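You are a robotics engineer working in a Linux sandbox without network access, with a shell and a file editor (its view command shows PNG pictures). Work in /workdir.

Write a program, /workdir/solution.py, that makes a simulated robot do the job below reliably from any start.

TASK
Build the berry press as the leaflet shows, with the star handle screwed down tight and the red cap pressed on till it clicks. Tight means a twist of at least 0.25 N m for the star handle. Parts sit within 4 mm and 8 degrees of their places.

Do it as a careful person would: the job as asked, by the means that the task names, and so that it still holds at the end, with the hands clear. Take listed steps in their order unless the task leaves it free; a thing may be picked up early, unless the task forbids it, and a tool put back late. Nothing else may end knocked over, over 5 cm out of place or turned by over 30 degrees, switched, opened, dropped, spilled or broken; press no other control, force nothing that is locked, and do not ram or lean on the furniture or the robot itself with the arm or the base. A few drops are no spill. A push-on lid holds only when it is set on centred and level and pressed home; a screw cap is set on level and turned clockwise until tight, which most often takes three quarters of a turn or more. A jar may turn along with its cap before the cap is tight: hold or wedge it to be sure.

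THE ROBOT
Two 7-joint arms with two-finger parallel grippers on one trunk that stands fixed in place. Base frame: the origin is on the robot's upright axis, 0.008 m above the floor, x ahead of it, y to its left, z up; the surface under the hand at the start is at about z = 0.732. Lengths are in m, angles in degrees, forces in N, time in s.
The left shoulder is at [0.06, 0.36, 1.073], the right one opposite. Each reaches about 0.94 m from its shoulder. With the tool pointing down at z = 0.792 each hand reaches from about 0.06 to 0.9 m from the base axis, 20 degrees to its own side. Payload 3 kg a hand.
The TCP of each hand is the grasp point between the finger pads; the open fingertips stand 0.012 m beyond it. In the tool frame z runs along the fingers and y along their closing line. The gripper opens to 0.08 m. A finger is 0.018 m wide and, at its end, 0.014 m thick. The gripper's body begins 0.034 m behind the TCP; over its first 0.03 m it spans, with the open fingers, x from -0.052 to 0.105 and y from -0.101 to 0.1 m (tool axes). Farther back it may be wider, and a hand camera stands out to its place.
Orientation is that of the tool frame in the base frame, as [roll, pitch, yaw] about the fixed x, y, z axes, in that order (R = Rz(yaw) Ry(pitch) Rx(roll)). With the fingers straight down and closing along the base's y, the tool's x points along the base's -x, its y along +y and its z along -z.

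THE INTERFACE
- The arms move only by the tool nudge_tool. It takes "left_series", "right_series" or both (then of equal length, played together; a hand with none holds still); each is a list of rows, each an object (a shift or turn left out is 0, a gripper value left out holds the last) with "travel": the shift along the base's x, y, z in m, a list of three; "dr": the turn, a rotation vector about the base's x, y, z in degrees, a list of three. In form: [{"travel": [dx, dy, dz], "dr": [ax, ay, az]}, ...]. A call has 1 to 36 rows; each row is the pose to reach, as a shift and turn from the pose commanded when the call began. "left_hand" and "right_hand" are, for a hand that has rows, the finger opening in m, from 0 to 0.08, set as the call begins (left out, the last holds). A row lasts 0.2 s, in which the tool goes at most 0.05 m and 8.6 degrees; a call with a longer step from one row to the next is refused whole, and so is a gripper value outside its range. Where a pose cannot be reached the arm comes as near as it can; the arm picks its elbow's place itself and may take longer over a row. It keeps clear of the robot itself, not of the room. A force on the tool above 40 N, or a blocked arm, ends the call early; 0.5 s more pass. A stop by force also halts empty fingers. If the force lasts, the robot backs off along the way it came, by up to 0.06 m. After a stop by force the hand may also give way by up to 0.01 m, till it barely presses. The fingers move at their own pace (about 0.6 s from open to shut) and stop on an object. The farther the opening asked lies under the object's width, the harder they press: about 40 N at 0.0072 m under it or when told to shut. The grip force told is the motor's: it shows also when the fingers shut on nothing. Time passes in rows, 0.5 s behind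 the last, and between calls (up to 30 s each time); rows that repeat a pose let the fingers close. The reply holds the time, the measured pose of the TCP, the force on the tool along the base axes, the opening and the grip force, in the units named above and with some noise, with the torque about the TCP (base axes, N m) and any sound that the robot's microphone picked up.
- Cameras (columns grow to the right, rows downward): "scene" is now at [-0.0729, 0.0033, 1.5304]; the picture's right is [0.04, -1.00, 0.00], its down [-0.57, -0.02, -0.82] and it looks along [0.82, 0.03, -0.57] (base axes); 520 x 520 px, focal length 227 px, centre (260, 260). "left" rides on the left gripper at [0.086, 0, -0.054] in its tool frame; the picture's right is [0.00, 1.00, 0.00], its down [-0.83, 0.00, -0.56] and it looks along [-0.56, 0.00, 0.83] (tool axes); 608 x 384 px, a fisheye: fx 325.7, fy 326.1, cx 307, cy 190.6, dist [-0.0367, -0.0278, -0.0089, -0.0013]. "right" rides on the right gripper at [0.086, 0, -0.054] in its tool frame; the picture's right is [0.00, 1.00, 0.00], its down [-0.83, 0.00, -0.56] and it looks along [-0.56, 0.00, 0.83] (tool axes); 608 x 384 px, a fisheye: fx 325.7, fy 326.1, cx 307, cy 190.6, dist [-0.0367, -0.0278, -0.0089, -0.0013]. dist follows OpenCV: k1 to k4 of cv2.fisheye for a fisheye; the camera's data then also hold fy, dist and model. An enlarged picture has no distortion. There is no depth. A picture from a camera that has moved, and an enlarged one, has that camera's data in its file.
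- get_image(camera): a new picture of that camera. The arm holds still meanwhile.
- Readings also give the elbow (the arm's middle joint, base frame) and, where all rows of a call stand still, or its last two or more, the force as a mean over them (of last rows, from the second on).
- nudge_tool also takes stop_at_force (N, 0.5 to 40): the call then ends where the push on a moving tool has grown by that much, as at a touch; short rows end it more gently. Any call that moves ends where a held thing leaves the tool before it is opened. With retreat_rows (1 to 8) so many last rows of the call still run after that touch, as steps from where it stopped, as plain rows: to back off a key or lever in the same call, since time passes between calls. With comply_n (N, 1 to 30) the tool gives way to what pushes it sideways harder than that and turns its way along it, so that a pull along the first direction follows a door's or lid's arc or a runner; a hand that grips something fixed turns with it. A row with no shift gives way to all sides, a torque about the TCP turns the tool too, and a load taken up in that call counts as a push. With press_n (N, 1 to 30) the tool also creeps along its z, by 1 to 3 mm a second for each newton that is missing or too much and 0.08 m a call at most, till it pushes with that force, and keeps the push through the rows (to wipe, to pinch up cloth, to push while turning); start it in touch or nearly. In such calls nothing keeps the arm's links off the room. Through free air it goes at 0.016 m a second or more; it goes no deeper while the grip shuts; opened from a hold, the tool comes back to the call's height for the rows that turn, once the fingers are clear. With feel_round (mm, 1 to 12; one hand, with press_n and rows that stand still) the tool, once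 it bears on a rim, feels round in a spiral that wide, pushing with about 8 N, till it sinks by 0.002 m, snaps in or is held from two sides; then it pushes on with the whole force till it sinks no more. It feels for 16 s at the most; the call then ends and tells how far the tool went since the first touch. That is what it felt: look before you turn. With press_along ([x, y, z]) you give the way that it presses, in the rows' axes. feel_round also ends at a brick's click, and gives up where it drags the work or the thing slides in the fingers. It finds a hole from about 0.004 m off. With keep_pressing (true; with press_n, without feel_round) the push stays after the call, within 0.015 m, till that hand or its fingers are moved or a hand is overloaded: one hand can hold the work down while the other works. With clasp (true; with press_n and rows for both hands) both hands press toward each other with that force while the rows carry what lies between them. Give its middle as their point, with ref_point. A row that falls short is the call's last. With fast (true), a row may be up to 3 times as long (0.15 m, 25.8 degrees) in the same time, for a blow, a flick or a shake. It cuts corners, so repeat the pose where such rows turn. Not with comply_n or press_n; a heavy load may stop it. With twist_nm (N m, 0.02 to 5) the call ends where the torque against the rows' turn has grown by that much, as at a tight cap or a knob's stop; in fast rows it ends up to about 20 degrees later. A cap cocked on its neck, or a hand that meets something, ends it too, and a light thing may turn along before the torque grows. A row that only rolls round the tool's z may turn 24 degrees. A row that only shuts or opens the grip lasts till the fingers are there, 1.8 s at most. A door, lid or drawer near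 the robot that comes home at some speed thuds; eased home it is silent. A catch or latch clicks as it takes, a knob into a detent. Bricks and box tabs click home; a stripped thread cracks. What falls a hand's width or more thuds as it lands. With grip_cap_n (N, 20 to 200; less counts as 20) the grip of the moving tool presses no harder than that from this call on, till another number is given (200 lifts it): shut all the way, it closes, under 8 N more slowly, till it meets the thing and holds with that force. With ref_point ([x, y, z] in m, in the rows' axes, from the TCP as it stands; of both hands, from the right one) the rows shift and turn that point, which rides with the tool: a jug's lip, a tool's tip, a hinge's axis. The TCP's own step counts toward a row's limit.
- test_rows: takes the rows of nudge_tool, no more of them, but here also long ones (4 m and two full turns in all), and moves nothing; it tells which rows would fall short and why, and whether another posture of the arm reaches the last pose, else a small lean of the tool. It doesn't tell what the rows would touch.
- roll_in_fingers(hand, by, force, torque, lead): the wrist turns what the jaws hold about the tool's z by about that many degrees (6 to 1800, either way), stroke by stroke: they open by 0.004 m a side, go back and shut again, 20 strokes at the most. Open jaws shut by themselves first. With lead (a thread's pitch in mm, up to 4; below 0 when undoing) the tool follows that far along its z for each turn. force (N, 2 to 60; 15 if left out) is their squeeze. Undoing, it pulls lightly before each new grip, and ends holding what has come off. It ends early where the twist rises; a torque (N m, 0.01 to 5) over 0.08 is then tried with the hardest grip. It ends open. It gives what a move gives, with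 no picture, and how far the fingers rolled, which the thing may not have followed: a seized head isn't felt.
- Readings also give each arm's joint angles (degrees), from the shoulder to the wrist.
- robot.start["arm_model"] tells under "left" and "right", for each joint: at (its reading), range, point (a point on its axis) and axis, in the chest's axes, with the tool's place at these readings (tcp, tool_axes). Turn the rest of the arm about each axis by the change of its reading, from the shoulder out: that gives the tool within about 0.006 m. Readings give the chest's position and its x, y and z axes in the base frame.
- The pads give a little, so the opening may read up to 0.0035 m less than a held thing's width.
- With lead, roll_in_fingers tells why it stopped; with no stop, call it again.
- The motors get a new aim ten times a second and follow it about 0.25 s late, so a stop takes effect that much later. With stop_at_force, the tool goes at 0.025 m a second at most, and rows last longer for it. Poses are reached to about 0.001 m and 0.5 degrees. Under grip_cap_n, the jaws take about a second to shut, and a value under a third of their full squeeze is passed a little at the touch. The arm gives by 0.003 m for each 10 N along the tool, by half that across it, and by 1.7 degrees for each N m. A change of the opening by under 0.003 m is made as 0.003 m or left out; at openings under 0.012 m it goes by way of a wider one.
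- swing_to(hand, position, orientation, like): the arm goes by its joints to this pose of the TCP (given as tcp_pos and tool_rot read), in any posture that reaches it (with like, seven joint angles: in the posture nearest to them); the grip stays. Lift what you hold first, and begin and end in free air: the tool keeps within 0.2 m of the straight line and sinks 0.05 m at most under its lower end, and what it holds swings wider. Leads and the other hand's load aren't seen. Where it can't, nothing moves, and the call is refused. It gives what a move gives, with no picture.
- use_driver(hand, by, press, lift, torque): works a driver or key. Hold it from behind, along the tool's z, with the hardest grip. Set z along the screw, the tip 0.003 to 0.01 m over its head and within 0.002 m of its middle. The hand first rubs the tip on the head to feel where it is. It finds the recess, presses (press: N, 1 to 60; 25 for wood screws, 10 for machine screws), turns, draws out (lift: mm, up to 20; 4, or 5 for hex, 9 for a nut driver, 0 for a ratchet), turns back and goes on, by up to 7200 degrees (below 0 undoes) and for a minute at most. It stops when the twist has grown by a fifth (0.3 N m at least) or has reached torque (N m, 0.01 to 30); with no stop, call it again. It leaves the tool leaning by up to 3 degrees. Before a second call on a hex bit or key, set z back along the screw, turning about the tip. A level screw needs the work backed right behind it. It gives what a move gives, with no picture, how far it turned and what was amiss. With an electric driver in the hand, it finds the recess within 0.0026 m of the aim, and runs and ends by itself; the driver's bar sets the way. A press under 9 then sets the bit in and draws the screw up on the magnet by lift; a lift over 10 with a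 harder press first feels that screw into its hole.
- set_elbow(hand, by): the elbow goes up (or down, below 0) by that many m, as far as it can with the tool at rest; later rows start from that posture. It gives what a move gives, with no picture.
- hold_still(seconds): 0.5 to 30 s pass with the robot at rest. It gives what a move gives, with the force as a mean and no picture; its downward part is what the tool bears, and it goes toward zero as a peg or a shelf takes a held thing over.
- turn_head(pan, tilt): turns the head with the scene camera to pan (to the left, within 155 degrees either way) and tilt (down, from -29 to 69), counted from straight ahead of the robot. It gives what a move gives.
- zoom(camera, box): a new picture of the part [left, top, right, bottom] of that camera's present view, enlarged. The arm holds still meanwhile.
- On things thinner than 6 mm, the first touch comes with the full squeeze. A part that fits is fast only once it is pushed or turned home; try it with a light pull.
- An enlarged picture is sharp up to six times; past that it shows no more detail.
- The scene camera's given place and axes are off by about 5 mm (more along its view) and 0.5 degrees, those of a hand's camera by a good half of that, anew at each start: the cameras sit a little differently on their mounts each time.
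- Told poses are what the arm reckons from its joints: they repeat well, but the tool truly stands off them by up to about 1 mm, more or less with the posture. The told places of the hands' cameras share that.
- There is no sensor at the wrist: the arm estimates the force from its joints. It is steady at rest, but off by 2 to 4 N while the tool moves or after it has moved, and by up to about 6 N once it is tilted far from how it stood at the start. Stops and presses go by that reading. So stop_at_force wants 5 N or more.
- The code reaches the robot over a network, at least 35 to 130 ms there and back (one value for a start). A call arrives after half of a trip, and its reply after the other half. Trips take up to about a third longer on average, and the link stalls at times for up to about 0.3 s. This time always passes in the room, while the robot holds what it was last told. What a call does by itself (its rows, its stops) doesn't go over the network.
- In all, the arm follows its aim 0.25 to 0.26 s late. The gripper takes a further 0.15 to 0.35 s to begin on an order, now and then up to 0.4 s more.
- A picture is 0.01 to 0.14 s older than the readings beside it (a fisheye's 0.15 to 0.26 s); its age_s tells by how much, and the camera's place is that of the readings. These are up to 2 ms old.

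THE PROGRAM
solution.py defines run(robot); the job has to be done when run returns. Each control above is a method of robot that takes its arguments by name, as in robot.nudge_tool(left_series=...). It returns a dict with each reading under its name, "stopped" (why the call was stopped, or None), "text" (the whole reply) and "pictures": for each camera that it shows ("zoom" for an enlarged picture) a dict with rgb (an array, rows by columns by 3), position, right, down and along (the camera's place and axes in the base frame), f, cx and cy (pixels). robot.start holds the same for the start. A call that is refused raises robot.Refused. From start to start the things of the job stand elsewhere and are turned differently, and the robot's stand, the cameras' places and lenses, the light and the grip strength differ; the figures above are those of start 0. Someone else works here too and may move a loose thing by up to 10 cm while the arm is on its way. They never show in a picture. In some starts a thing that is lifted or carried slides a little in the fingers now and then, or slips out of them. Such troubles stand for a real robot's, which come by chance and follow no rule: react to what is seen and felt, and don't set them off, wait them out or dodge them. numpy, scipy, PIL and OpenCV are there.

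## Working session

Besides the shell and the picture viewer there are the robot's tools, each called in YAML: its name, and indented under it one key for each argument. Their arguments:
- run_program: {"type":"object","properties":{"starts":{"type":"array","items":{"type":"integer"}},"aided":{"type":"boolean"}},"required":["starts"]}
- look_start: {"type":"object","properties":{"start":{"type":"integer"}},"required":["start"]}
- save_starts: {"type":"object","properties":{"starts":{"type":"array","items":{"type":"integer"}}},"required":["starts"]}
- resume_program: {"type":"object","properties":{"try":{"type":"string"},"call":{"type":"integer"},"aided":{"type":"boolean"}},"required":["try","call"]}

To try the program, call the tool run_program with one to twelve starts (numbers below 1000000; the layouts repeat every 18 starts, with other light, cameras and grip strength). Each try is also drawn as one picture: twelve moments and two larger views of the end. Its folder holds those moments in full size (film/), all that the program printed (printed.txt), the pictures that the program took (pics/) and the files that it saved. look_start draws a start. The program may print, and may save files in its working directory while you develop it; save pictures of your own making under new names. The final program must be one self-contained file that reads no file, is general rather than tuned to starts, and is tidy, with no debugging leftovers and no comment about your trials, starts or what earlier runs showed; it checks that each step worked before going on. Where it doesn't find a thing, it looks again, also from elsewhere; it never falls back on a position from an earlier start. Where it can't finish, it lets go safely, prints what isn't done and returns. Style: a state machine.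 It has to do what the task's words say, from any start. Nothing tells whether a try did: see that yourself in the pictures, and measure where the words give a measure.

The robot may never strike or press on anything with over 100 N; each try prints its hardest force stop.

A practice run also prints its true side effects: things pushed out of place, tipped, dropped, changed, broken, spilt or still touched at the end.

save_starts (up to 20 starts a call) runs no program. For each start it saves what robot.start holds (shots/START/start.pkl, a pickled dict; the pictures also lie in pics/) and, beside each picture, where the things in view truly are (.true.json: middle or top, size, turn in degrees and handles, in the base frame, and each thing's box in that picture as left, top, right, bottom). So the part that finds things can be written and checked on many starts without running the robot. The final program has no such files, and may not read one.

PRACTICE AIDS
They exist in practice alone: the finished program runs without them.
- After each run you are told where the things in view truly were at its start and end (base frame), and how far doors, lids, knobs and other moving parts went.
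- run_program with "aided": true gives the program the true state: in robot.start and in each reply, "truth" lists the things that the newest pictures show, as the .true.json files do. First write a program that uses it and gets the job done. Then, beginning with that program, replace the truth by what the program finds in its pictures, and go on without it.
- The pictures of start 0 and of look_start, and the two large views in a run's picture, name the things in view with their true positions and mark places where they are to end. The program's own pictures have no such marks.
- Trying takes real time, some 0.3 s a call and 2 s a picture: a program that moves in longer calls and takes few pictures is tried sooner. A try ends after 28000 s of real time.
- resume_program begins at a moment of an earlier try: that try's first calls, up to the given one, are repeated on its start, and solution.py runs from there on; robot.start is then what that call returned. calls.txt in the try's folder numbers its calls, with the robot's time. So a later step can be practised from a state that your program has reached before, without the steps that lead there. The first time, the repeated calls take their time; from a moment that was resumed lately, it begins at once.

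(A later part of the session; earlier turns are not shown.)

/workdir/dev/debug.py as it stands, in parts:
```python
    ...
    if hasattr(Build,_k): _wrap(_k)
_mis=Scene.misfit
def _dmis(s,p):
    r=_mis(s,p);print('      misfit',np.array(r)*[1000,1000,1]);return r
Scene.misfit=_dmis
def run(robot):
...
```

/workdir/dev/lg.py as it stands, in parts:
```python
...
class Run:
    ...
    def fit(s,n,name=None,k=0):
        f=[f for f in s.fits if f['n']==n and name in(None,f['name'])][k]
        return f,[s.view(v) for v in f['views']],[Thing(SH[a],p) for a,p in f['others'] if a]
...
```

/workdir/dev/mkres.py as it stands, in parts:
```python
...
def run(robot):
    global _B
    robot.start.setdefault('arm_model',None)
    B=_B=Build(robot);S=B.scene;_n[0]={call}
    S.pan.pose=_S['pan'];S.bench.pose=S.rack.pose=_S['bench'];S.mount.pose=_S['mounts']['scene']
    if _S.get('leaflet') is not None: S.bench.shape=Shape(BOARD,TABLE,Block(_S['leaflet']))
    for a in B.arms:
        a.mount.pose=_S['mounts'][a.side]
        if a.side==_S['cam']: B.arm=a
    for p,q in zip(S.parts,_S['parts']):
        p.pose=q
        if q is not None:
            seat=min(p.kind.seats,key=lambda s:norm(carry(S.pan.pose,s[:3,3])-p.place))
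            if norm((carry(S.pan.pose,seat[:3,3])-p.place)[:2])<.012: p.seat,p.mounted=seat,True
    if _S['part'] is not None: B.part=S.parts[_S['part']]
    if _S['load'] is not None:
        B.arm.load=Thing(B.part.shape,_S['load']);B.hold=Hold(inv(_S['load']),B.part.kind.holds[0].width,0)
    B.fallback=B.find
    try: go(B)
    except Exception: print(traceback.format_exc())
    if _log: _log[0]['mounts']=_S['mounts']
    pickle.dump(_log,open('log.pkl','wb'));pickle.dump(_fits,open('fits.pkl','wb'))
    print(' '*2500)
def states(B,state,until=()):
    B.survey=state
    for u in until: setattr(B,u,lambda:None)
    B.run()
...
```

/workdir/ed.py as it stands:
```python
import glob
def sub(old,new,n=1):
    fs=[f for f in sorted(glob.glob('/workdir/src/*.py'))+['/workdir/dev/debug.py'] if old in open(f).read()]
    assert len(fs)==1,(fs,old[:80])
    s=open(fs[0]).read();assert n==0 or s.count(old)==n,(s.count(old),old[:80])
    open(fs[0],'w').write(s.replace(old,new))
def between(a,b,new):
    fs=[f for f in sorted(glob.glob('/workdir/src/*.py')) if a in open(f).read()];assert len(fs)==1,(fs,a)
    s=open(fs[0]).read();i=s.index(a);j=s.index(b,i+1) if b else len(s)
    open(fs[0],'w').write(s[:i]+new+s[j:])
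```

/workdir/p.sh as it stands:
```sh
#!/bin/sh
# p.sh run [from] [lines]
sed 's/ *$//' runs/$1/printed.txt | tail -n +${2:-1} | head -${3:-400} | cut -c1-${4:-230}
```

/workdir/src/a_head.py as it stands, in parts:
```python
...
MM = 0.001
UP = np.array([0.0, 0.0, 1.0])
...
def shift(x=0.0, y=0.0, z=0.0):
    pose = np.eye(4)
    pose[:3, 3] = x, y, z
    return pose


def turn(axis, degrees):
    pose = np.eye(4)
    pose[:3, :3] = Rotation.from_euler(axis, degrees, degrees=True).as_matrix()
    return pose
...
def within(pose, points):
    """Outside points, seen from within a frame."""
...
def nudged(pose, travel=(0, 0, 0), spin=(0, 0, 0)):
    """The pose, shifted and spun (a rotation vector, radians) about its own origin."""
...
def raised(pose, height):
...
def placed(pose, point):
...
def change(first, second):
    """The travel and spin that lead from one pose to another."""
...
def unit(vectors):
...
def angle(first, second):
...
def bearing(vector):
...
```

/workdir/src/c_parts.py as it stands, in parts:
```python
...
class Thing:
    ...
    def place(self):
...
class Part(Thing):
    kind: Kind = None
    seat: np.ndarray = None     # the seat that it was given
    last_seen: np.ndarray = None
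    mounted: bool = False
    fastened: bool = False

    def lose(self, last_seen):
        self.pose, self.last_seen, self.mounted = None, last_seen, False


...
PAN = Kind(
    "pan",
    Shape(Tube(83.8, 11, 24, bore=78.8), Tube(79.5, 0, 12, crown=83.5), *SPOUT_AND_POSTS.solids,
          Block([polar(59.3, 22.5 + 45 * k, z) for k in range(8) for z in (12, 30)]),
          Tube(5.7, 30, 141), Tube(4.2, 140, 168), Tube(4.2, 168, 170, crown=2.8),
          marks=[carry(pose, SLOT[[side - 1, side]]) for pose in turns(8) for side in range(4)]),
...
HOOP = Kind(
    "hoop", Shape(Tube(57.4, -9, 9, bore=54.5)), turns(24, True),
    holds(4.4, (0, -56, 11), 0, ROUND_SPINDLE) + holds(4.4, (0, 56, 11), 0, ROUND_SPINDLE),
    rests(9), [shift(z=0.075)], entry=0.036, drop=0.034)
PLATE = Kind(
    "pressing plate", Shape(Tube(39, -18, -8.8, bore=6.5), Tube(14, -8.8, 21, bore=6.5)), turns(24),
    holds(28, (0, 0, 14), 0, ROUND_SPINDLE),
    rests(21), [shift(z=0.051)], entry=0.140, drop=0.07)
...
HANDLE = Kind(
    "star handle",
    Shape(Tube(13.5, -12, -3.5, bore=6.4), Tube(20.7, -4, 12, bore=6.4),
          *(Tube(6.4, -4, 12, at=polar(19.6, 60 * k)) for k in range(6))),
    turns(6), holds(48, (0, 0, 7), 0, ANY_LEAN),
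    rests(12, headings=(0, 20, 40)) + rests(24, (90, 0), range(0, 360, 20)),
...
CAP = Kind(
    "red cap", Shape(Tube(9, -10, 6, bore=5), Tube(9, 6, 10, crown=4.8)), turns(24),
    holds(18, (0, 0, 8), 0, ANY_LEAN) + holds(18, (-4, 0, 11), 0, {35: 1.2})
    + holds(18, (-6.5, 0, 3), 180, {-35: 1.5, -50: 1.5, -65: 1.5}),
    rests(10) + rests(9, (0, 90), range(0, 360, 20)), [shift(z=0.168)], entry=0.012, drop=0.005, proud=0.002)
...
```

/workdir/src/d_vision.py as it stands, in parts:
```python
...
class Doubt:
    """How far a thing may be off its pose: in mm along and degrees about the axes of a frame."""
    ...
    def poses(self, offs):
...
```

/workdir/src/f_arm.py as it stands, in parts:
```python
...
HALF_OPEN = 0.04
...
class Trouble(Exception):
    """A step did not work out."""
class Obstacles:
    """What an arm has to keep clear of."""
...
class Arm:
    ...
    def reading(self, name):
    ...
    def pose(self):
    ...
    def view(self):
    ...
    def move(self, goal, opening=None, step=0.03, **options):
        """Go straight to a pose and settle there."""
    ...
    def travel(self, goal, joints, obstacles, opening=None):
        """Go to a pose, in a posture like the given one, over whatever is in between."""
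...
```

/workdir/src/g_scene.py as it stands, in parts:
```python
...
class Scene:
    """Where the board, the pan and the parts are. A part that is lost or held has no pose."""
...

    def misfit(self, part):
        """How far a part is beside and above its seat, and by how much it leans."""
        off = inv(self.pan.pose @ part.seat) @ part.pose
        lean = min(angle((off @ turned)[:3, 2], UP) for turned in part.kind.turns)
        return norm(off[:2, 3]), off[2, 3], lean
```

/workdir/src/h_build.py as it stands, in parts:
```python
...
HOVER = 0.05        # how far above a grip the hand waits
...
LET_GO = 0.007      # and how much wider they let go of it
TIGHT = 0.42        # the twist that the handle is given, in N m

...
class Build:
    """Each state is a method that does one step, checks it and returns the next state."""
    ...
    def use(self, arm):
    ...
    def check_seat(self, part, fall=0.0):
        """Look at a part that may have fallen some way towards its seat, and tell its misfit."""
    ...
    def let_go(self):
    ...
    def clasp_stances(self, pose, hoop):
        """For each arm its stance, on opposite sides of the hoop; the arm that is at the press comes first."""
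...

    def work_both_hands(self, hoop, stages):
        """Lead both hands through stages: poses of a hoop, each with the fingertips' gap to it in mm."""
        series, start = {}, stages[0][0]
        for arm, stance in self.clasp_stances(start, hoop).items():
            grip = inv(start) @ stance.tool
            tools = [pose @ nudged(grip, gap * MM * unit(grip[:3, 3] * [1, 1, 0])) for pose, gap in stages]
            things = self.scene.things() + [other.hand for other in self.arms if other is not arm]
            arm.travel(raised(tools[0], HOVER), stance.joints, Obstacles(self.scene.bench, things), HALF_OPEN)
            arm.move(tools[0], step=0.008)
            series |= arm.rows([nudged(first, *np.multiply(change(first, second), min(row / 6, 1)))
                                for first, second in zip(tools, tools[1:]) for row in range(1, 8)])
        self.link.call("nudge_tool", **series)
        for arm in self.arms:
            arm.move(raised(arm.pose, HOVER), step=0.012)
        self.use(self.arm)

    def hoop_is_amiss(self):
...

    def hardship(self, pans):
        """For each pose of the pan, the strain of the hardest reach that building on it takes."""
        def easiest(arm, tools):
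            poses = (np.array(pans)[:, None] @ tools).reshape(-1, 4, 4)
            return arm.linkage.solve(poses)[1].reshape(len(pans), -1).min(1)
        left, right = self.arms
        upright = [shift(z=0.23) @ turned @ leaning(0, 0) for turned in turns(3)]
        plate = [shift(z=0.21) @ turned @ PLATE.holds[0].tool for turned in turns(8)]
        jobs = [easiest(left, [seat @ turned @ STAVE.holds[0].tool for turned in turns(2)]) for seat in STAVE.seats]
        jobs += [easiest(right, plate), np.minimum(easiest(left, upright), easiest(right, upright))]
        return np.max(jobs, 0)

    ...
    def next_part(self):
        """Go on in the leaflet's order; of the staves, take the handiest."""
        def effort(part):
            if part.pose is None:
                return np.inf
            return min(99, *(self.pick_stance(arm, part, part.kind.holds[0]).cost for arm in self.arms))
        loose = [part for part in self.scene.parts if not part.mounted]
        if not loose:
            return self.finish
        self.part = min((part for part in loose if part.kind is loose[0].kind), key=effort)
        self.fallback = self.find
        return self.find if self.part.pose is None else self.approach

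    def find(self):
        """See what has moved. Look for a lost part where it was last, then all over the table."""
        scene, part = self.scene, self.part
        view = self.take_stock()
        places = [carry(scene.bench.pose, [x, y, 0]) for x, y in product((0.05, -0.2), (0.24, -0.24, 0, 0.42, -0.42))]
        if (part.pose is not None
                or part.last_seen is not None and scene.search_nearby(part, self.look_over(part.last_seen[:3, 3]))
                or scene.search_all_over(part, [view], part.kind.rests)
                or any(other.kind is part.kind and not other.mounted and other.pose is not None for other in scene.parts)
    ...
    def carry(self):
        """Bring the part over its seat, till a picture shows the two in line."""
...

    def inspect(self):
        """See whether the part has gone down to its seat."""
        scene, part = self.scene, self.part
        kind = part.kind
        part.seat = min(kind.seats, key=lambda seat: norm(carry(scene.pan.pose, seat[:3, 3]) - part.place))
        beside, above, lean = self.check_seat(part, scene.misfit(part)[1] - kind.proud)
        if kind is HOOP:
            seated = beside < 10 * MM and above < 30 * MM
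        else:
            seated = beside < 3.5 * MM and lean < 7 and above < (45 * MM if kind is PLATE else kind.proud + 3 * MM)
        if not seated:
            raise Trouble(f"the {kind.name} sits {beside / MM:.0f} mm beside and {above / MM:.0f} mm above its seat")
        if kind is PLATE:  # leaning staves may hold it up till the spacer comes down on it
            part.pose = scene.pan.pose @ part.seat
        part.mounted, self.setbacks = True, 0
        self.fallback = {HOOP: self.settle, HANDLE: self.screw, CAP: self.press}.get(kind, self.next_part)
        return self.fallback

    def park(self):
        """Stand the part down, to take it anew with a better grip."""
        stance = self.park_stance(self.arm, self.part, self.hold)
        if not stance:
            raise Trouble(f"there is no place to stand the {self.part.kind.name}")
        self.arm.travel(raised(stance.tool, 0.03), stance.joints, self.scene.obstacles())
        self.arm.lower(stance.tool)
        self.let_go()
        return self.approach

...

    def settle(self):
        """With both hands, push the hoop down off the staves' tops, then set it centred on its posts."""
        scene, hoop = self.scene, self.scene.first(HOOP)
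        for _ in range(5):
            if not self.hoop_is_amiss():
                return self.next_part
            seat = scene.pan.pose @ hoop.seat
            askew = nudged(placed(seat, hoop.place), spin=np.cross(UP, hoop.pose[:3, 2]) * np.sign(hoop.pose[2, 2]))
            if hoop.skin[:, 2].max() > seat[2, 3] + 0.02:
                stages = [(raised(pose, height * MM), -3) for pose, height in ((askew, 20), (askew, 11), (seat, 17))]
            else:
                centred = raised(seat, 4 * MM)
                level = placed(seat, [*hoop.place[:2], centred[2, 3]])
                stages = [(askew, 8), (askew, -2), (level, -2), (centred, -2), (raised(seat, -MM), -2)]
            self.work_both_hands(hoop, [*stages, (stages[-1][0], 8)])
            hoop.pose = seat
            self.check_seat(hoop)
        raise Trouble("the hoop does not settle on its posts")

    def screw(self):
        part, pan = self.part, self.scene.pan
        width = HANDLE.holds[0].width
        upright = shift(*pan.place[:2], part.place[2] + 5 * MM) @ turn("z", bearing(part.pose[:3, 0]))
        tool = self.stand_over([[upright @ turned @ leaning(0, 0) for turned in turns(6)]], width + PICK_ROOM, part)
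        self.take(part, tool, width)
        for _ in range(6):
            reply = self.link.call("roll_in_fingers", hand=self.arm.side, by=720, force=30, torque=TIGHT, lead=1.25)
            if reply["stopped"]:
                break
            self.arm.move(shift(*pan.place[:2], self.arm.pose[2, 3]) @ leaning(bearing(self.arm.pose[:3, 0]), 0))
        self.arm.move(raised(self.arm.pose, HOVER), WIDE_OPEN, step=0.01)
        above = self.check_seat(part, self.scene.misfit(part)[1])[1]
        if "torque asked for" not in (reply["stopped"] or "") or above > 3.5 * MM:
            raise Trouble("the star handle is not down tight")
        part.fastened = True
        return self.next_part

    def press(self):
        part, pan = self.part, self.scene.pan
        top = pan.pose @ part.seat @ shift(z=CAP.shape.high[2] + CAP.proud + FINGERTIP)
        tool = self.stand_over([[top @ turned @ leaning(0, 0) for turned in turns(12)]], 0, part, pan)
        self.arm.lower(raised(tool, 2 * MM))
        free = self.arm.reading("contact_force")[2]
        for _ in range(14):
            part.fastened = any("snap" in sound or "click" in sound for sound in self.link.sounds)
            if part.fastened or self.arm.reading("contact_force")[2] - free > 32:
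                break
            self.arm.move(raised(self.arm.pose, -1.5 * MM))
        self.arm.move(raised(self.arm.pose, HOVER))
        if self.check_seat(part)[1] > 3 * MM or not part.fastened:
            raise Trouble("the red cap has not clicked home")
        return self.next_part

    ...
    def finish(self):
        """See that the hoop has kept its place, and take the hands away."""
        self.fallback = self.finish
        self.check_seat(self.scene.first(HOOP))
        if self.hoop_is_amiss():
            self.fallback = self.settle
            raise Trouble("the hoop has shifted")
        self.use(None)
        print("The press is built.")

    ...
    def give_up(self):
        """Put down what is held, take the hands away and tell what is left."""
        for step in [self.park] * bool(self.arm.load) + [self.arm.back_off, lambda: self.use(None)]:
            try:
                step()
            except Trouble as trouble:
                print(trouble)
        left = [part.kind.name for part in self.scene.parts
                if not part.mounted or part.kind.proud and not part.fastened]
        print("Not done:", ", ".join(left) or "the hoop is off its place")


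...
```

```bash
cd /workdir && ./p.sh 027_start3 1 60 220 | grep -v 'fit pan'; ls runs; grep -A40 'INSERT hoop' runs/028_start118/printed.txt | tail -22 | grep 'fit hoop'
```

```text
277 held hoop 161:0.6 z107 t1 y19.0 | -180:46.6/0 -135:46.2/0 -90:46.8/0 -46:45.5/0 -1:45.5/0 45:45.7/0 90:45.2/0 136:46.5/0 F [ 0.7  1.  -1.7] w 0.0044
280 open hoop 140:4.8 z102 t3 y18.0 | -180:46.6/0 -135:46.2/0 -90:44.8/3 -46:44.1/3 1:43.4/3 45:45.7/0 90:45.2/0 135:45.8/0 F [ 1.4  0.7 -1.2] w 0.0114
446.4 # 280 INSPECT hoop r [ 42  38  -6  95 -65  36 -75] w 0.0114 cpu 0
      misfit [ 0.8 32.2  0.1]
      #286 fit hoop v2 q0.83 moved [ 2.3  2.9 19.1] [-1.8  2.6 -0. ] tilt 3/3 err [-0.1 -0.5  1.9]
      misfit [ 4.  28.7  3.2]
451.1 # 286 SETTLE hoop r [ 44  32  -6 106 -70  36 -67] w 0.0796 cpu 2
      misfit [ 4.  28.7  3.2]
      #303 fit hoop v2 q0.89 moved [ 1.9 -2.1 -0.2] [-2.1 -0.6  0. ] tilt 2/2 err [-0.7 -0.8 -0.2]
      misfit [ 2.8 -0.2  2.2]
      misfit [ 2.8 -0.2  2.2]
      #320 fit hoop v2 q0.90 moved [-0.1 -0.5  0.1] [-0.4  0.2  0. ] tilt 0/0 err [-0.8 -1.2  0.1]
      misfit [0.5 0.1 0.4]
      misfit [0.5 0.1 0.4]
321 settled hoop 139:0.9 z75 t0 y17.0 | -135:46.0/0 -92:44.4/3 -46:43.7/3 1:43.3/3 45:45.9/0 90:45.7/2 136:45.5/3 180:45.7/2 F [ 0.   0.8 -0.4] w 0.0796
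521.0 # 321 APPROACH pressing plate r [ 34  30   6 100   2  39 -22] w 0.0796 cpu 4
      #324 fit plate v1 q0.80 moved [ 0.3 -1.   0. ] [-0.4 -0.7 -0. ] tilt 0/0 err [ 0.2 -0.6 -0. ]
      #327 fit plate v2 q0.01 moved [-0.  0.  0.] [-0.  0. -0.] tilt 0/0 err [-40.8 -60.6  -0. ]
approach: the pressing plate is not where it should be
531.8 # 327 RECOVER pressing plate r [ 28  44 -12  97 -48  56 -53] w 0.0556 cpu 8
535.3 # 329 FIND pressing plate r [ 28  38 -12  98 -48  58 -56] w 0.0624 cpu 8
540.8 # 342 APPROACH pressing plate r [  7 -32 -26 147 -15  63  -8] w 0.0624 cpu 11
      #345 fit plate v1 q0.76 moved [-1.1 -0.8  1.1] [ 0.   0.2 -0. ] tilt 1/0 err [ 0.7 -0.4 -0.6]
      #348 fit plate v2 q0.74 moved [-0.4  0.   0.7] [ 0.4  0.3 -0. ] tilt 0/0 err [ 0.2 -0.4  0.1]
556.1 # 348 PICK pressing plate r [ 27  47  -8  90 -56  51 -59] w 0.0556 cpu 15 cost 0.41 lift 0 hold 0
      #353 fit plate v1 q0.90 moved [-0.1 -0.3  0.1] [ 0.1 -0.   0.1] tilt 0/0 err [-0.6 -0.2 -0.3]
      #353 fit plate v1 q0.91 moved [-0.1 -0.2  0.1] [ 0.2 -0.1  0.2] tilt 0/0 err [-0.7 -0.2 -0.3]
565.9 # 353 CARRY pressing plate r [ 26  49  -8  89 -56  50 -58] w 0.0276 cpu 15
      #356 fit plate v1 q0.90 moved [0.2 0.2 0.1] [-0.   0.1 -0. ] tilt 0/1 err [-0.3 -0.4  0.4]
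      #356 fit plate v1 q0.91 moved [0.2 0.1 0.1] [-0.1  0.3 -0.1] tilt 1/1 err [-0.3 -0.4  0.3]
573.1 # 357 INSERT pressing plate r [ 33  39   4  88 -67  31 -89] w 0.0276 cpu 17 cost 2.96 lift 34 hold -1
586.0 # 361 INSPECT pressing plate r [ 35  45   1  86 -73  28 -82] w 0.0356 cpu 17
      misfit [ 0.4 34.   0.4]
      #367 fit plate v2 q0.77 moved [  0.4   0.6 -10.4] [-0.8 -0.2 -0. ] tilt 1/0 err [ 0.4 -0.1 -0.3]
      misfit [ 0.7 -0.3  0.7]
590.9 # 367 APPROACH spacer r [ 42  46   5  82 -68  37 -82] w 0.08 cpu 18
      #370 fit block v1 q0.92 moved [-1.2 -0.6  0.7] [-0.   0.6 -0. ] tilt 1/0 err [-0.5 -0.6  0. ]
      #373 fit block v2 q0.92 moved [ 0.1 -0.  -0.1] [ 0.4  0.2 -0. ] tilt 1/0 err [-0.4 -0.6 -0. ]
599.2 # 373 PICK spacer r [ 44  38  -1 104 -51  64 -43] w 0.074 cpu 21 cost 0.31 lift 0 hold 0
      #378 fit block v1 q0.83 moved [ 0.  -0.1 -0.5] [ 0.  -0.1  0. ] tilt 1/0 err [-0.4 -0.6  0.7]
      #378 fit block v1 q0.84 moved [-0.1 -0.1 -0.6] [ 0.2 -0.6  0.3] tilt 1/0 err [-0.5 -0.4  0.7]
608.5 # 378 CARRY spacer r [ 43  40  -1 104 -52  62 -42] w 0.0454 cpu 21
      #381 fit block v1 q0.87 moved [0.1 0.3 0.1] [ 0. -0.  0.] tilt 0/0 err [ 0.  -0.5  0.2]
      #381 fit block v1 q0.85 moved [-1.4  0.4 -1.1] [-0.2 -5.9 -0.3] tilt 6/0 err [-1.9 -0.6 -0.1]
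      #383 fit block v1 q0.88 moved [-0.1 -0.  -0. ] [ 0. -0.  0.] tilt 0/1 err [ 0.3 -0.9  0.3]
      #383 fit block v1 q0.87 moved [-0.2 -0.  -0. ] [-0.  -0.1 -0. ] tilt 0/1 err [ 0.2 -0.9  0.2]
616.5 # 384 INSERT spacer r [ 38  42   2  83 -61  44 -82] w 0.0454 cpu 22 cost 0.89 lift 1 hold -1
628.7 # 388 INSPECT spacer r [ 39  47   1  81 -64  42 -78] w 0.0534 cpu 22
      misfit [0.1 1.  0.3]
      #394 fit block v2 q0.87 moved [-0.3  0.3  0.5] [-0.5 -0.3 -0. ] tilt 0/0 err [-0.4  0.1  0.8]
      misfit [0.4 0.9 0.3]
632.8 # 394 APPROACH washer r [ 42  34  -4 102 -71  37 -66] w 0.08 cpu 23
002_start0
003_start0
005_start0
008_start0
009_start3
010_start3
011_start3
012_start3
013_start1
013_start2
014_start10
014_start12
014_start13
014_start14
014_start2
014_start4
014_start47
014_start5
014_start6
014_start7
014_start8
014_start9
015_start0
015_start1
015_start2
015_start3
015_start5
015_start7
016_start0
016_start3
017_start0
017_start1
017_start2
017_start3
017_start5
017_start7
018_start0
018_start1
018_start3
018_start5
019_start5
020_start3
021_start3
022_start3
023_start3
024_start3
025_start3
026_start3
027_start3
028_start108
028_start118
028_start119
028_start120
029_start108
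030_start108
      #352 fit hoop v2 q0.89 moved [-0.3  3.6  3.6] [-3.6 -4.5  0. ] tilt 6/5 err [-0.4 -0.5 -0.4]
      #369 fit hoop v2 q0.87 moved [1.  2.2 3.4] [-3.8 -3.6  0. ] tilt 5/4 err [ 0.  -1.2 -0.6]
      #388 fit hoop v2 q0.82 moved [1.4 2.5 3.4] [-3.8 -2.7  0. ] tilt 5/4 err [-0.6 -1.  -0.7]
      #405 fit hoop v2 q0.84 moved [1.1 2.2 3.5] [-3.8 -3.3  0. ] tilt 5/4 err [ 0.2 -1.2 -0.6]
```

```bash
cd /workdir/dev && cat > v2.py <<'E'
from lg import *
def desc(T):
    P=[t for t in T if 'pan' in t['name']]
    if not P: return
    P=P[0];pan=shift(*P['centre'])@turn('z',P['yaw'])@shift(0,.012,-.085)
    o=[];h=''
    for t in T:
        q=within(pan,t['centre'])*1000
        if norm(q[:2])>60: continue
        if 'stave' in t['name']:
            b=round(bearing(q)/45)*45;u=within(turn('z',b),q)
            o.append((b%360,f"{t['tilt']*np.sign(u[0]-46):.0f}"))
        elif t['name'].split()[-1] in('hoop','plate','block'): h+=f"{t['name'].split()[-1]} d{norm(q[:2]):.0f}@{bearing(q)%360:.0f} z{q[2]:.0f} t{t['tilt']} "
    return h+'| '+' '.join(x[1] for x in sorted(o))
if __name__=='__main__':
  for r in sys.argv[1:]:
    try: R=Run(r)
    except Exception: continue
    last=None;c=0
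    for n,l in R.log.items():
        if l['cam']=='scene' or not l['truth'] or (l['part'] or 0)<8 or l['part']>10: continue
        d=desc(l['truth'])
        if d and d!=last and c<14: print(r,n,l['state'],d);c+=1
        last=d or last
E
python v2.py $(ls ../runs | grep -E '^01[0-8]')
```

```text
017_start2 259 approach | 0 0 0 0 0 0 -0 -0
017_start2 270 carry hoop d1@61 z120 t1 | 0 0 0 0 0 0 -0 -0
017_start2 277 inspect hoop d7@15 z96 t7 | 0 0 0 -5 -4 -4 -3 -0
017_start2 304 pick hoop d6@326 z120 t10 | 0 0 -2 0 -3 0 0 -3
017_start2 308 carry hoop d4@7 z123 t2 | 0 0 -2 0 -3 0 0 -3
017_start2 315 inspect hoop d2@184 z100 t2 | -3 -3 0 0 -3 0 0 -3
017_start3 278 approach | -0 -0 0 0 0 0 0 0
017_start3 289 carry hoop d1@249 z121 t2 | -0 -0 0 0 0 0 0 0
017_start3 298 inspect hoop d5@329 z87 t12 | -0 -0 -3 -4 -4 -3 -3 0
017_start7 303 approach | -0 -0 -0 0 0 0 -0 -0
017_start7 314 carry hoop d1@321 z121 t1 | -0 -0 -0 0 0 0 -0 -0
017_start7 321 inspect hoop d4@18 z97 t5 | -0 -0 0 -3 -3 -2 -3 -0
018_start0 469 approach | -0 -0 -0 0 0 0 0 -0
018_start0 480 carry hoop d1@279 z122 t0 | -0 -0 -0 0 0 0 0 -0
018_start0 487 inspect hoop d4@201 z99 t4 | -3 -2 -1 -2 0 0 0 -1
018_start0 499 settle hoop d5@212 z99 t5 | -3 -2 -2 -2 0 0 0 -0
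018_start0 510 settle hoop d5@212 z99 t5 | -3 -2 -1 -2 0 0 0 -0
018_start0 521 settle hoop d5@212 z99 t5 | -3 -2 -2 -2 0 0 0 -0
018_start0 532 settle hoop d5@220 z99 t5 | -4 -3 -2 -2 0 0 0 -0
018_start0 554 settle hoop d6@297 z91 t8 | 0 -4 -4 -4 -3 -3 0 -0
018_start0 808 settle hoop d6@297 z91 t8 | 0 -5 -4 -4 -3 -2 0 -0
018_start1 425 approach | 3 0 0 -0 -0 -0 0 0
018_start1 461 carry hoop d1@256 z119 t1 | 3 0 0 -0 -0 -0 0 0
018_start1 468 inspect hoop d4@219 z103 t3 | -3 -3 -3 -0 -0 -0 0 -0
018_start3 263 approach | -0 -0 -0 0 0 0 0 -0
018_start3 274 carry hoop d1@3 z121 t0 | -0 -0 -0 0 0 0 0 -0
018_start3 281 inspect hoop d3@23 z75 t1 | -0 -0 -3 -1 -3 -3 -3 -3
018_start3 296 settle hoop d2@34 z75 t1 | -0 -0 -3 1 -3 -3 -3 -3
018_start3 326 settle hoop d2@2 z75 t1 | -0 -0 -3 1 -3 -3 -3 -3
018_start3 356 settle hoop d2@34 z75 t1 | -0 -0 -3 1 -3 -3 -3 -3
018_start3 369 settle hoop d2@34 z75 t1 | -0 -0 -3 1 -2 -3 -3 -3
018_start3 384 settle hoop d2@34 z75 t1 | -0 -0 -3 1 -2 -3 -3 -2
018_start3 423 settle hoop d2@34 z75 t1 | -0 -0 -2 1 -2 -3 -3 -2
018_start3 436 settle hoop d2@34 z75 t1 | -0 -0 -2 1 -2 -2 -3 -2
018_start3 479 settle hoop d2@2 z75 t1 | -0 -0 -2 1 -1 2 -3 -2
018_start3 494 settle hoop d2@2 z75 t1 | -0 -0 -1 1 -1 2 -3 -2
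018_start3 509 settle hoop d2@34 z75 t1 | -0 -0 -1 1 -1 2 -3 -2
018_start3 537 settle hoop d2@34 z75 t1 | -0 -0 0 1 -1 2 -3 -2
018_start5 352 approach | -0 0 0 0 0 0 -0 0
018_start5 363 carry hoop d1@8 z120 t0 | -0 0 0 0 0 0 -0 0
018_start5 370 inspect hoop d5@237 z103 t3 | -3 -3 -3 1 0 0 -0 0
018_start5 382 settle hoop d5@253 z103 t4 | -3 -3 -3 -2 0 0 -0 0
018_start5 393 settle hoop d5@237 z103 t4 | -3 -3 -3 -2 0 0 -0 0
018_start5 404 settle hoop d5@237 z103 t4 | -3 -3 -3 -1 0 0 -0 0
018_start5 426 settle hoop d5@237 z103 t4 | -3 -3 -2 1 0 0 -0 0
018_start5 437 settle hoop d5@237 z103 t3 | -3 -3 -2 1 0 0 -0 0
018_start5 450 settle hoop d5@237 z103 t4 | -3 -3 -3 1 0 0 -0 0
018_start5 461 settle hoop d6@306 z99 t5 | -3 -3 -4 -3 -3 0 -0 0
```

```bash
cd /workdir && export OMP_NUM_THREADS=1 OPENBLAS_NUM_THREADS=1 && cat > dev/v3.py <<'E'
from lg import *
# hoop fit with various priors
rows=[]
for r in ('028_start108','028_start118','028_start119','028_start120','029_start108','030_start108','027_start3'):
    R=Run(r);F=[f for f in R.fits if f['name']=='hoop' and f['state'] in('inspect','settle','finish')][:5]
    for f in F:
        f,V,O=R.fit(f['n'],'hoop');l=R.log[f['n']];T=[t for t in l['truth'] if 'hoop' in t['name']][0]
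        pan=[o for o in O if o.shape is PAN.shape][0];seat=pan.pose@HOOP.seats[0]
        o=f"{r} {f['n']} true z{(T['centre'][2]-seat[2,3])*1000:.0f} t{T['tilt']}:"
        for h,tr,sp in ((14,(3,3,12),6),(0,(3,3,4),6),(12,(3,3,4),6),(24,(3,3,4),6)):
            t=Thing(HOOP.shape,raised(seat,h*MM));q=fit(Doubt(t,tr,(sp,sp,.01)),V,O)
            o+=f" | q{q:.2f} {((t.place-T['centre'])*1000).round().astype(int)} t{angle(t.pose[:3,2],UP):.0f}"
        print(o,flush=True)
E
cd dev; python v3.py
```

```text
028_start108 289 true z25 t3: | q0.89 [ 0 -1  0] t4 | q0.63 [  0   2 -24] t1 | q0.88 [ 0 -1 -2] t5 | q0.89 [ 0 -1  0] t3
028_start108 306 true z9 t10: | q0.88 [ 2 -1  0] t11 | q0.88 [ 2 -1  0] t11 | q0.89 [ 2 -1  0] t11 | q0.88 [ 2 -1  1] t10
028_start108 323 true z9 t10: | q0.85 [2 0 0] t10 | q0.80 [ 2  0 -1] t11 | q0.82 [ 3 -1 -1] t11 | q0.63 [ 3 -2  2] t9
028_start108 340 true z9 t10: | q0.86 [ 2 -1 -1] t10 | q0.81 [ 2  0 -1] t10 | q0.84 [ 2 -1 -1] t10 | q0.77 [ 2 -1  0] t10
028_start108 357 true z9 t10: | q0.91 [ 1 -1 -1] t10 | q0.93 [ 1 -1 -1] t10 | q0.94 [ 1 -1 -1] t10 | q0.87 [ 1 -1  1] t9
028_start118 283 true z29 t3: | q0.90 [ 0  1 -1] t2 | q0.63 [  2   0 -27] t6 | q0.68 [  1   0 -20] t2 | q0.89 [ 0  1 -2] t2
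028_start118 301 true z15 t11: | q0.89 [ 0 -1 -1] t10 | q0.88 [ 0  0 -2] t10 | q0.87 [ 0  0 -1] t10 | q0.87 [ 0 -1  0] t10
028_start118 318 true z13 t9: | q0.86 [0 0 0] t9 | q0.89 [ 0  0 -1] t8 | q0.86 [0 0 0] t9 | q0.87 [ 0 -1 -1] t8
028_start118 335 true z13 t9: | q0.86 [ 0 -1  0] t9 | q0.89 [ 0  0 -1] t8 | q0.85 [ 0 -1  0] t9 | q0.83 [ 0 -1  1] t9
028_start118 352 true z4 t5: | q0.87 [0 0 1] t5 | q0.89 [0 0 1] t5 | q0.86 [ 0 -1  1] t5 | q0.87 [ 0 -1  2] t5
028_start119 297 true z9 t8: | q0.91 [-2  0  0] t8 | q0.85 [-1  0 -1] t9 | q0.90 [-2  0  0] t9 | q0.88 [-2  0  1] t8
028_start119 314 true z7 t8: | q0.87 [0 0 1] t8 | q0.89 [-1  0  0] t8 | q0.88 [0 0 1] t8 | q0.84 [ 0 -1  1] t8
028_start119 331 true z6 t8: | q0.89 [-1 -1  1] t8 | q0.87 [-1 -1  1] t8 | q0.88 [-1 -1  2] t8 | q0.84 [ 0 -1  2] t8
028_start119 348 true z6 t8: | q0.87 [-1  0  1] t8 | q0.87 [-1  0  1] t8 | q0.87 [-1  0  1] t8 | q0.87 [-1 -1  2] t8
028_start119 365 true z6 t8: | q0.86 [-1  0  1] t8 | q0.88 [-1  0  0] t8 | q0.86 [-1  0  1] t8 | q0.82 [0 0 1] t8
028_start120 282 true z29 t3: | q0.92 [-1  1 -1] t4 | q0.66 [ -1   0 -25] t1 | q0.71 [ 0  2 -6] t3 | q0.92 [-1  1 -1] t4
028_start120 300 true z12 t9: | q0.83 [-1  0  0] t8 | q0.66 [-1  0 -4] t14 | q0.84 [-1  0  0] t8 | q0.78 [-1  0  1] t8
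029_start108 300 true z20 t8: | q0.93 [-1 -1  0] t10 | q0.92 [-1  0 -4] t10 | q0.93 [-1 -2  0] t9 | q0.92 [-1 -2  1] t9
029_start108 324 true z10 t10: | q0.94 [ 1 -1  0] t10 | q0.94 [ 1 -1 -1] t10 | q0.94 [ 1 -2  0] t10 | q0.94 [ 1 -2  1] t10
029_start108 348 true z7 t9: | q0.91 [ 2 -2  1] t9 | q0.93 [ 2 -2  0] t10 | q0.90 [ 2 -2  1] t9 | q0.89 [ 2 -2  2] t9
030_start108 290 true z21 t7: | q0.93 [ 0 -2  0] t9 | q0.82 [-1  1 -9] t12 | q0.93 [ 0 -2  0] t9 | q0.93 [ 0 -2  1] t9
027_start3 286 true z27 t3: | q0.84 [ 0 -1  2] t3 | q0.56 [  0   1 -27] t7 | q0.88 [ 0  0 -1] t3 | q0.88 [0 0 0] t3
027_start3 303 true z0 t2: | q0.89 [-1 -1  0] t2 | q0.91 [-1 -1  0] t2 | q0.89 [-1 -1  0] t2 | q0.60 [-4 -3  6] t2
027_start3 320 true z0 t0: | q0.90 [-1 -1  0] t0 | q0.89 [-1 -1  0] t1 | q0.90 [-1 -1  1] t0 | q0.88 [-1 -2  3] t1
027_start3 519 true z0 t0: | q0.92 [0 0 1] t0 | q0.92 [0 0 1] t0 | q0.91 [0 0 2] t0 | q0.86 [-1  0  4] t1
```

```bash
cd /workdir && python - <<'E'
from ed import *
sub('''    mounted: bool = False
    fastened: bool = False

    def lose(self, last_seen):
        self.pose, self.last_seen, self.mounted = None, last_seen, False
''','''    mounted: bool = False       # it is on the press
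    done: bool = False          # and needs no more fastening

    def lose(self, last_seen):
        self.pose, self.last_seen = None, last_seen
        self.mounted = self.done = False
''')
between('''    def work_both_hands''','''    def hardship''','''    def clasp(self, hoop, poses):
        """Take the hoop between both hands in the first of the poses, and lead it through the others."""
        stages = [(poses[0], LET_GO), *((pose, -SQUEEZE) for pose in poses), (poses[-1], LET_GO)]
        series = {}
        for arm, stance in self.clasp_stances(poses[0], hoop).items():
            grip = inv(poses[0]) @ stance.tool
            tools = [pose @ nudged(grip, gap * unit(grip[:3, 3] * [1, 1, 0])) for pose, gap in stages]
            things = self.scene.things() + [other.hand for other in self.arms if other is not arm]
            arm.travel(raised(tools[0], HOVER), stance.joints, Obstacles(self.scene.bench, things), HALF_OPEN)
            arm.move(tools[0], step=0.008)
            series |= arm.rows([nudged(first, *np.multiply(change(first, second), min(row / 6, 1)))
                                for first, second in zip(tools, tools[1:]) for row in range(1, 8)])
        self.link.call("nudge_tool", **series)
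        for arm in self.arms:
            arm.move(raised(arm.pose, HOVER), step=0.012)
        self.use(self.arm)

    def check_hoop(self, slack):
        """Look at the hoop, which may hang anywhere along the staves. Tells whether it is in its place."""
        hoop = self.scene.first(HOOP)
        hoop.pose = raised(self.scene.pan.pose @ hoop.seat, HOOP.drop)
        beside, above, lean = self.check_seat(hoop, HOOP.drop)
        hoop.done = np.hypot(beside, above) < slack and lean < 4
        return hoop.done

''')
sub('''TIGHT = 0.42 ''','''SQUEEZE = 0.006     # how far the hands aim into a hoop that they clasp
TIGHT = 0.42 ''')
sub('''        loose = [part for part in self.scene.parts if not part.mounted]
        if not loose:
            return self.finish
        self.part = min((part for part in loose if part.kind is loose[0].kind), key=effort)
        self.fallback = self.find
        return self.find if self.part.pose is None else self.approach
''','''        self.fallback = self.find
        due = [part for part in self.scene.parts if not part.done]
        if not due:
            return self.finish
        self.part = part = min((part for part in due if part.kind is due[0].kind), key=effort)
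        if part.pose is None:
            return self.find
        if part.mounted:
            return {HOOP: self.settle, HANDLE: self.screw, CAP: self.press}[part.kind]
        return self.inspect if self.scene.is_on(part) else self.approach
''')
between('''    def inspect(self)''','''    def park(self)''','''    def inspect(self):
        """See whether the part has gone down to its seat."""
        scene, part = self.scene, self.part
        beside, above, _ = self.check_seat(part, scene.misfit(part)[1] - part.kind.proud)
        if not scene.is_on(part):
            raise Trouble(f"the {part.kind.name} is {beside / MM:.0f} mm beside and {above / MM:.0f} mm above its seat")
        part.seat = scene.nearest_seat(part)
        if part.kind is PLATE:  # leaning staves may hold it up till the spacer comes down on it
            part.pose = scene.pan.pose @ part.seat
        part.mounted, part.done, self.setbacks = True, part.kind not in (HOOP, HANDLE, CAP), 0
        return self.next_part

''')
between('''    def settle(self):
        """With''','''    def screw(self)''','''    def settle(self):
        """The hoop tends to catch on the staves. Both hands centre it and set it down on its posts."""
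        hoop = self.part
        seat = self.scene.pan.pose @ hoop.seat
        for slack in 2.2 * MM, 2.8 * MM, 3.4 * MM:
            askew = nudged(placed(seat, hoop.place), spin=np.cross(UP, hoop.pose[:3, 2]) * np.sign(hoop.pose[2, 2]))
            centred = raised(seat, max(hoop.place[2] - seat[2, 3], 4 * MM))
            level = placed(seat, [*hoop.place[:2], centred[2, 3]])
            self.clasp(hoop, [askew, level, centred, raised(seat, -3 * MM)])
            if self.check_hoop(slack):
                return self.next_part
        raise Trouble("the hoop does not settle on its posts")

''')
sub('''        part.fastened = True
''','''        part.done = True
''')
sub('''            part.fastened = any("snap" in sound or "click" in sound for sound in self.link.sounds)
            if part.fastened or self.arm''','''            clicked = any("snap" in sound or "click" in sound for sound in self.link.sounds)
            if clicked or self.arm''')
sub('''> 3 * MM or not part.fastened:
            raise Trouble("the red cap has not clicked home")
''','''> 3 * MM or not clicked:
            raise Trouble("the red cap has not clicked home")
        part.done = True
''')
sub('''        self.fallback = self.finish
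        self.check_seat(self.scene.first(HOOP))
        if self.hoop_is_amiss():
            self.fallback = self.settle
            raise Trouble''','''        if not self.check_hoop(3.4 * MM):
            raise Trouble''')
sub('''        left = [part.kind.name for part in self.scene.parts
                if not part.mounted or part.kind.proud and not part.fastened]
        print("Not done:", ", ".join(left) or "the hoop is off its place")''','''        print("Not done:", ", ".join(part.kind.name for part in self.scene.parts if not part.done) or "the last look")''')
between('''    def misfit(self, part)''',None,'''    def nearest_seat(self, part):
        return min(part.kind.seats, key=lambda seat: norm(carry(self.pan.pose, seat[:3, 3]) - part.place))

    def misfit(self, part):
        """How far a part is beside and above its seat, and by how much it leans."""
        off = inv(self.pan.pose @ self.nearest_seat(part)) @ part.pose
        lean = min(angle((off @ turned)[:3, 2], UP) for turned in part.kind.turns)
        return norm(off[:2, 3]), off[2, 3], lean

    def is_on(self, part):
        """Whether a part is near enough to its seat for the work to go on."""
        limits = {HOOP: (10 * MM, 35 * MM, 20), PLATE: (3.5 * MM, 45 * MM, 7)}
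        return all(np.less(self.misfit(part), limits.get(part.kind, (3.5 * MM, part.kind.proud + 3 * MM, 7))))


''')
sub('''_mis=Scene.misfit
def _dmis(s,p):
    r=_mis(s,p);print('      misfit',np.array(r)*[1000,1000,1]);return r
Scene.misfit=_dmis''','''_mis=Build.check_seat
def _desc():
    P=[t for t in _truth if 'pan' in t['name']]
    if not P: return ''
    P=P[0];pan=shift(*P['centre'])@turn('z',P['yaw'])@shift(0,.012,-.085);o=[];h=''
    for t in _truth:
        q=within(pan,t['centre'])*1000
        if norm(q[:2])>60 or t is P or 'board' in t['name']: continue
        if 'stave' in t['name']:
            b=round(bearing(q)/45)*45;o.append((b%360,f"{t['tilt']*np.sign(within(turn('z',b),q)[0]-46):.0f}"))
        else: h+=f"{t['name'].split()[-1]} d{norm(q[:2]):.0f}@{bearing(q)%360:.0f} z{q[2]:.0f} t{t['tilt']} "
    return h+'| '+' '.join(x[1] for x in sorted(o))
def _dmis(s,*a):
    r=_mis(s,*a);print('      misfit',np.array(r)*[1000,1000,1],_desc());return r
Build.check_seat=_dmis''')
E
sed -i 's/p.seat,p.mounted=seat,True/p.seat,p.mounted,p.done=seat,True,True/' dev/mkres.py
cat > dev/x1.py <<'E'
def go(B):
    call=B.link.call
    def c2(c,**a):
        if c=='nudge_tool' and 'left_series' in a and 'right_series' in a:
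            P={x:x.pose for x in B.arms}
            print([(round(bearing(within(B.scene.pan.pose,x.pose[:3,3]))),round(angle(x.pose[:3,2],-UP))) for x in B.arms])
            T={x:[P[x]]+[nudged(P[x],r['travel'],np.radians(r['dr'])) for r in a[x.side+'_series']] for x in B.arms}
            for i in range(0,len(a['left_series']),7):
                r=call(c,**{x.side+'_series':[dict(travel=change(T[x][i],t)[0].tolist(),dr=np.degrees(change(T[x][i],t)[1]).tolist()) for t in T[x][i+1:i+8]] for x in B.arms})
                B.arm.view();print('  stage',i//7,_desc(),[x.reading('contact_force') for x in B.arms])
            return r
        return call(c,**a)
    B.link.call=c2
    B.let_go();B.arm.view();print(_desc())
    states(B,B.inspect,['approach'])
E
sed -n '272,278p' runs/028_start118/calls.txt; python dev/mkres.py 028_start108 281 dev/x1.py
```

```text
272 444.2 s nudge_tool
273 444.3 s get_image
274 445.9 s nudge_tool
275 447.7 s nudge_tool
276 449.7 s nudge_tool
277 451.7 s nudge_tool
278 451.9 s test_rows
```

resume_program:
  try: "runs/028_start108"
  call: 281
  aided: true

```text
start 108: the program ran to its end; ended at 487 s after 36 calls; force stops 0; side effects: none; picture: runs/031_start108/film.png
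truly, at the start (base frame, m): berry press pan middle [0.654, 0.003, 0.826], turned -84.0 degrees; oak stave middle [0.695, 0.153, 0.786], turned -84.0 degrees; oak stave middle [0.69, 0.205, 0.786], turned -84.0 degrees; oak stave middle [0.685, 0.257, 0.786], turned -84.0 degrees; oak stave middle [0.679, 0.308, 0.786], turned -84.0 degrees; oak stave middle [0.596, 0.143, 0.786], turned -84.0 degrees; oak stave middle [0.591, 0.195, 0.786], turned -84.0 degrees; oak stave middle [0.585, 0.246, 0.786], turned -84.0 degrees; oak stave middle [0.58, 0.298, 0.786], turned -84.0 degrees; basket hoop middle [0.734, -0.169, 0.75], turned -84.0 degrees; pressing plate middle [0.742, -0.358, 0.762], turned -84.0 degrees; spacer block middle [0.625, -0.408, 0.76], turned 82.0 degrees; thrust washer middle [0.616, -0.198, 0.746], turned 47.0 degrees; star handle middle [0.586, -0.315, 0.753], turned 3.0 degrees; spindle cap middle [0.532, 0.273, 0.751], turned -131.0 degrees; press parts board middle [0.661, 0.004, 0.744], turned -84.0 degrees
truly, at the end (base frame, m): berry press pan middle [0.654, 0.003, 0.826], turned -84.0 degrees; oak stave middle [0.62, 0.0, 0.798], turned -174.0 degrees; oak stave middle [0.694, 0.039, 0.799], turned -129.0 degrees; oak stave middle [0.661, 0.05, 0.798], turned 96.0 degrees; oak stave middle [0.63, 0.033, 0.798], turned -39.0 degrees; oak stave middle [0.71, 0.009, 0.799], turned 6.0 degrees; oak stave middle [0.637, -0.032, 0.798], turned 51.0 degrees; oak stave middle [0.7, -0.023, 0.799], turned -39.0 degrees; oak stave middle [0.671, -0.039, 0.798], turned 96.0 degrees; basket hoop middle [0.666, 0.005, 0.818], turned -80.0 degrees; pressing plate middle [0.742, -0.358, 0.762], turned -84.0 degrees; spacer block middle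 [0.625, -0.409, 0.76], turned 82.0 degrees; thrust washer middle [0.616, -0.198, 0.746], turned 47.0 degrees; star handle middle [0.586, -0.315, 0.753], turned 3.0 degrees; spindle cap middle [0.532, 0.273, 0.751], turned -131.0 degrees; press parts board middle [0.661, 0.004, 0.744], turned -84.0 degrees
```

```bash
cd /workdir && ./p.sh 031_start108; python dev/mkres.py 028_start118 275 dev/x1.py
```

```text
hoop d6@248 z96 t7 | -3 -3 -4 -5 0 0 0 1
438.9 # 284 INSPECT hoop r [ 27  32  -8 103  63  65  51] w 0.0118 cpu 0
      #290 fit pan v2 q0.70 moved [ 1.1 -0.1  0. ] [0. 0. 0.] tilt 0/0 err [-0.2 -1.   0.3]
      #290 fit hoop v2 q0.95 moved [-6.4  1.  11.9] [ 0.5 -8.2  0. ] tilt 8/7 err [-0.3 -1.7  0.6]
      misfit [ 6.1 21.2  8.4] hoop d6@248 z96 t7 | -3 -3 -4 -5 0 0 0 1
444.2 # 290 SETTLE hoop r [ 24  33 -11 103  62  69  47] w 0.08 cpu 2
[(-152, 18), (19, 11)]
  stage 0 hoop d5@255 z94 t9 | -1 -3 -3 -2 0 0 0 1 [array([-6.5, 10.7, -0.1]), array([ 6.7, -8.3,  1.1])]
  stage 1 hoop d4@268 z95 t5 | 0 -3 -3 -2 1 0 0 -0 [array([-3.3,  8.6, -2.5]), array([  6.7, -11.2,   2.1])]
  stage 2 hoop d0@8 z94 t3 | 1 -3 -3 0 0 0 0 -0 [array([-9.1, 11.4,  1.8]), array([ 5.5, -8.8, -1.1])]
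  stage 3 hoop d1@119 z77 t2 | -3 -3 -3 -2 0 0 0 -0 [array([-9.6, 14.1,  8.6]), array([ 4. , -7.1,  5.2])]
  stage 4 hoop d1@169 z77 t1 | -4 -3 -3 -2 0 0 0 0 [array([-1.8,  1.5,  0.4]), array([ 1.5,  0.7, -0.1])]
      #317 fit pan v2 q0.69 moved [ 0.9  1.2 -0. ] [-0.   0.   0.2] tilt 0/0 err [0.8 0.2 0.3]
      #317 fit hoop v2 q0.89 moved [ 0.6  0.3 -8.4] [-0.5 -1.6 -0. ] tilt 2/1 err [ 1.3 -0.2  0.1]
      misfit [0.7 1.8 1.7] hoop d1@169 z77 t1 | -4 -3 -3 -2 0 0 0 0
```

resume_program:
  try: "runs/028_start118"
  call: 275
  aided: true

```text
start 118: the program ran to its end; ended at 1230 s after 561 calls; force stops 0; side effects: none; picture: runs/032_start118/film.png
truly, at the start (base frame, m): berry press pan middle [0.733, 0.03, 0.828], turned 3.0 degrees; oak stave middle [0.821, 0.165, 0.788], turned -92.0 degrees; oak stave middle [0.823, 0.217, 0.788], turned -92.0 degrees; oak stave middle [0.825, 0.269, 0.788], turned -92.0 degrees; oak stave middle [0.827, 0.321, 0.788], turned -92.0 degrees; oak stave middle [0.721, 0.168, 0.788], turned -92.0 degrees; oak stave middle [0.723, 0.22, 0.788], turned -92.0 degrees; oak stave middle [0.725, 0.272, 0.788], turned -92.0 degrees; oak stave middle [0.727, 0.324, 0.788], turned -92.0 degrees; basket hoop middle [0.815, -0.16, 0.752], turned -92.0 degrees; pressing plate middle [0.799, -0.337, 0.764], turned 52.0 degrees; spacer block middle [0.66, -0.163, 0.765], turned -15.0 degrees; thrust washer middle [0.641, -0.302, 0.748], turned -4.0 degrees; star handle middle [0.629, -0.377, 0.746], turned -157.0 degrees; spindle cap middle [0.623, 0.253, 0.743], turned 87.0 degrees; press parts board middle [0.766, 0.022, 0.745], turned -92.0 degrees
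truly, at the end (base frame, m): berry press pan middle [0.733, 0.031, 0.828], turned 3.0 degrees; oak stave middle [0.735, -0.002, 0.8], turned -87.0 degrees; oak stave middle [0.767, 0.012, 0.8], turned -42.0 degrees; oak stave middle [0.687, 0.04, 0.8], turned -175.0 degrees; oak stave middle [0.779, 0.045, 0.8], turned -176.0 degrees; oak stave middle [0.698, 0.073, 0.8], turned 138.0 degrees; oak stave middle [0.73, 0.088, 0.8], turned -86.0 degrees; oak stave middle [0.702, 0.009, 0.8], turned -131.0 degrees; oak stave middle [0.763, 0.077, 0.8], turned -131.0 degrees; basket hoop middle [0.732, 0.044, 0.825], turned -89.0 degrees; pressing plate middle [0.799, -0.336, 0.764], turned 52.0 degrees; spacer block middle [0.66, -0.162, 0.765], turned -15.0 degrees; thrust washer middle [0.641, -0.302, 0.748], turned -4.0 degrees; star handle middle [0.629, -0.377, 0.746], turned -157.0 degrees; spindle cap middle [0.623, 0.253, 0.743], turned 87.0 degrees
```

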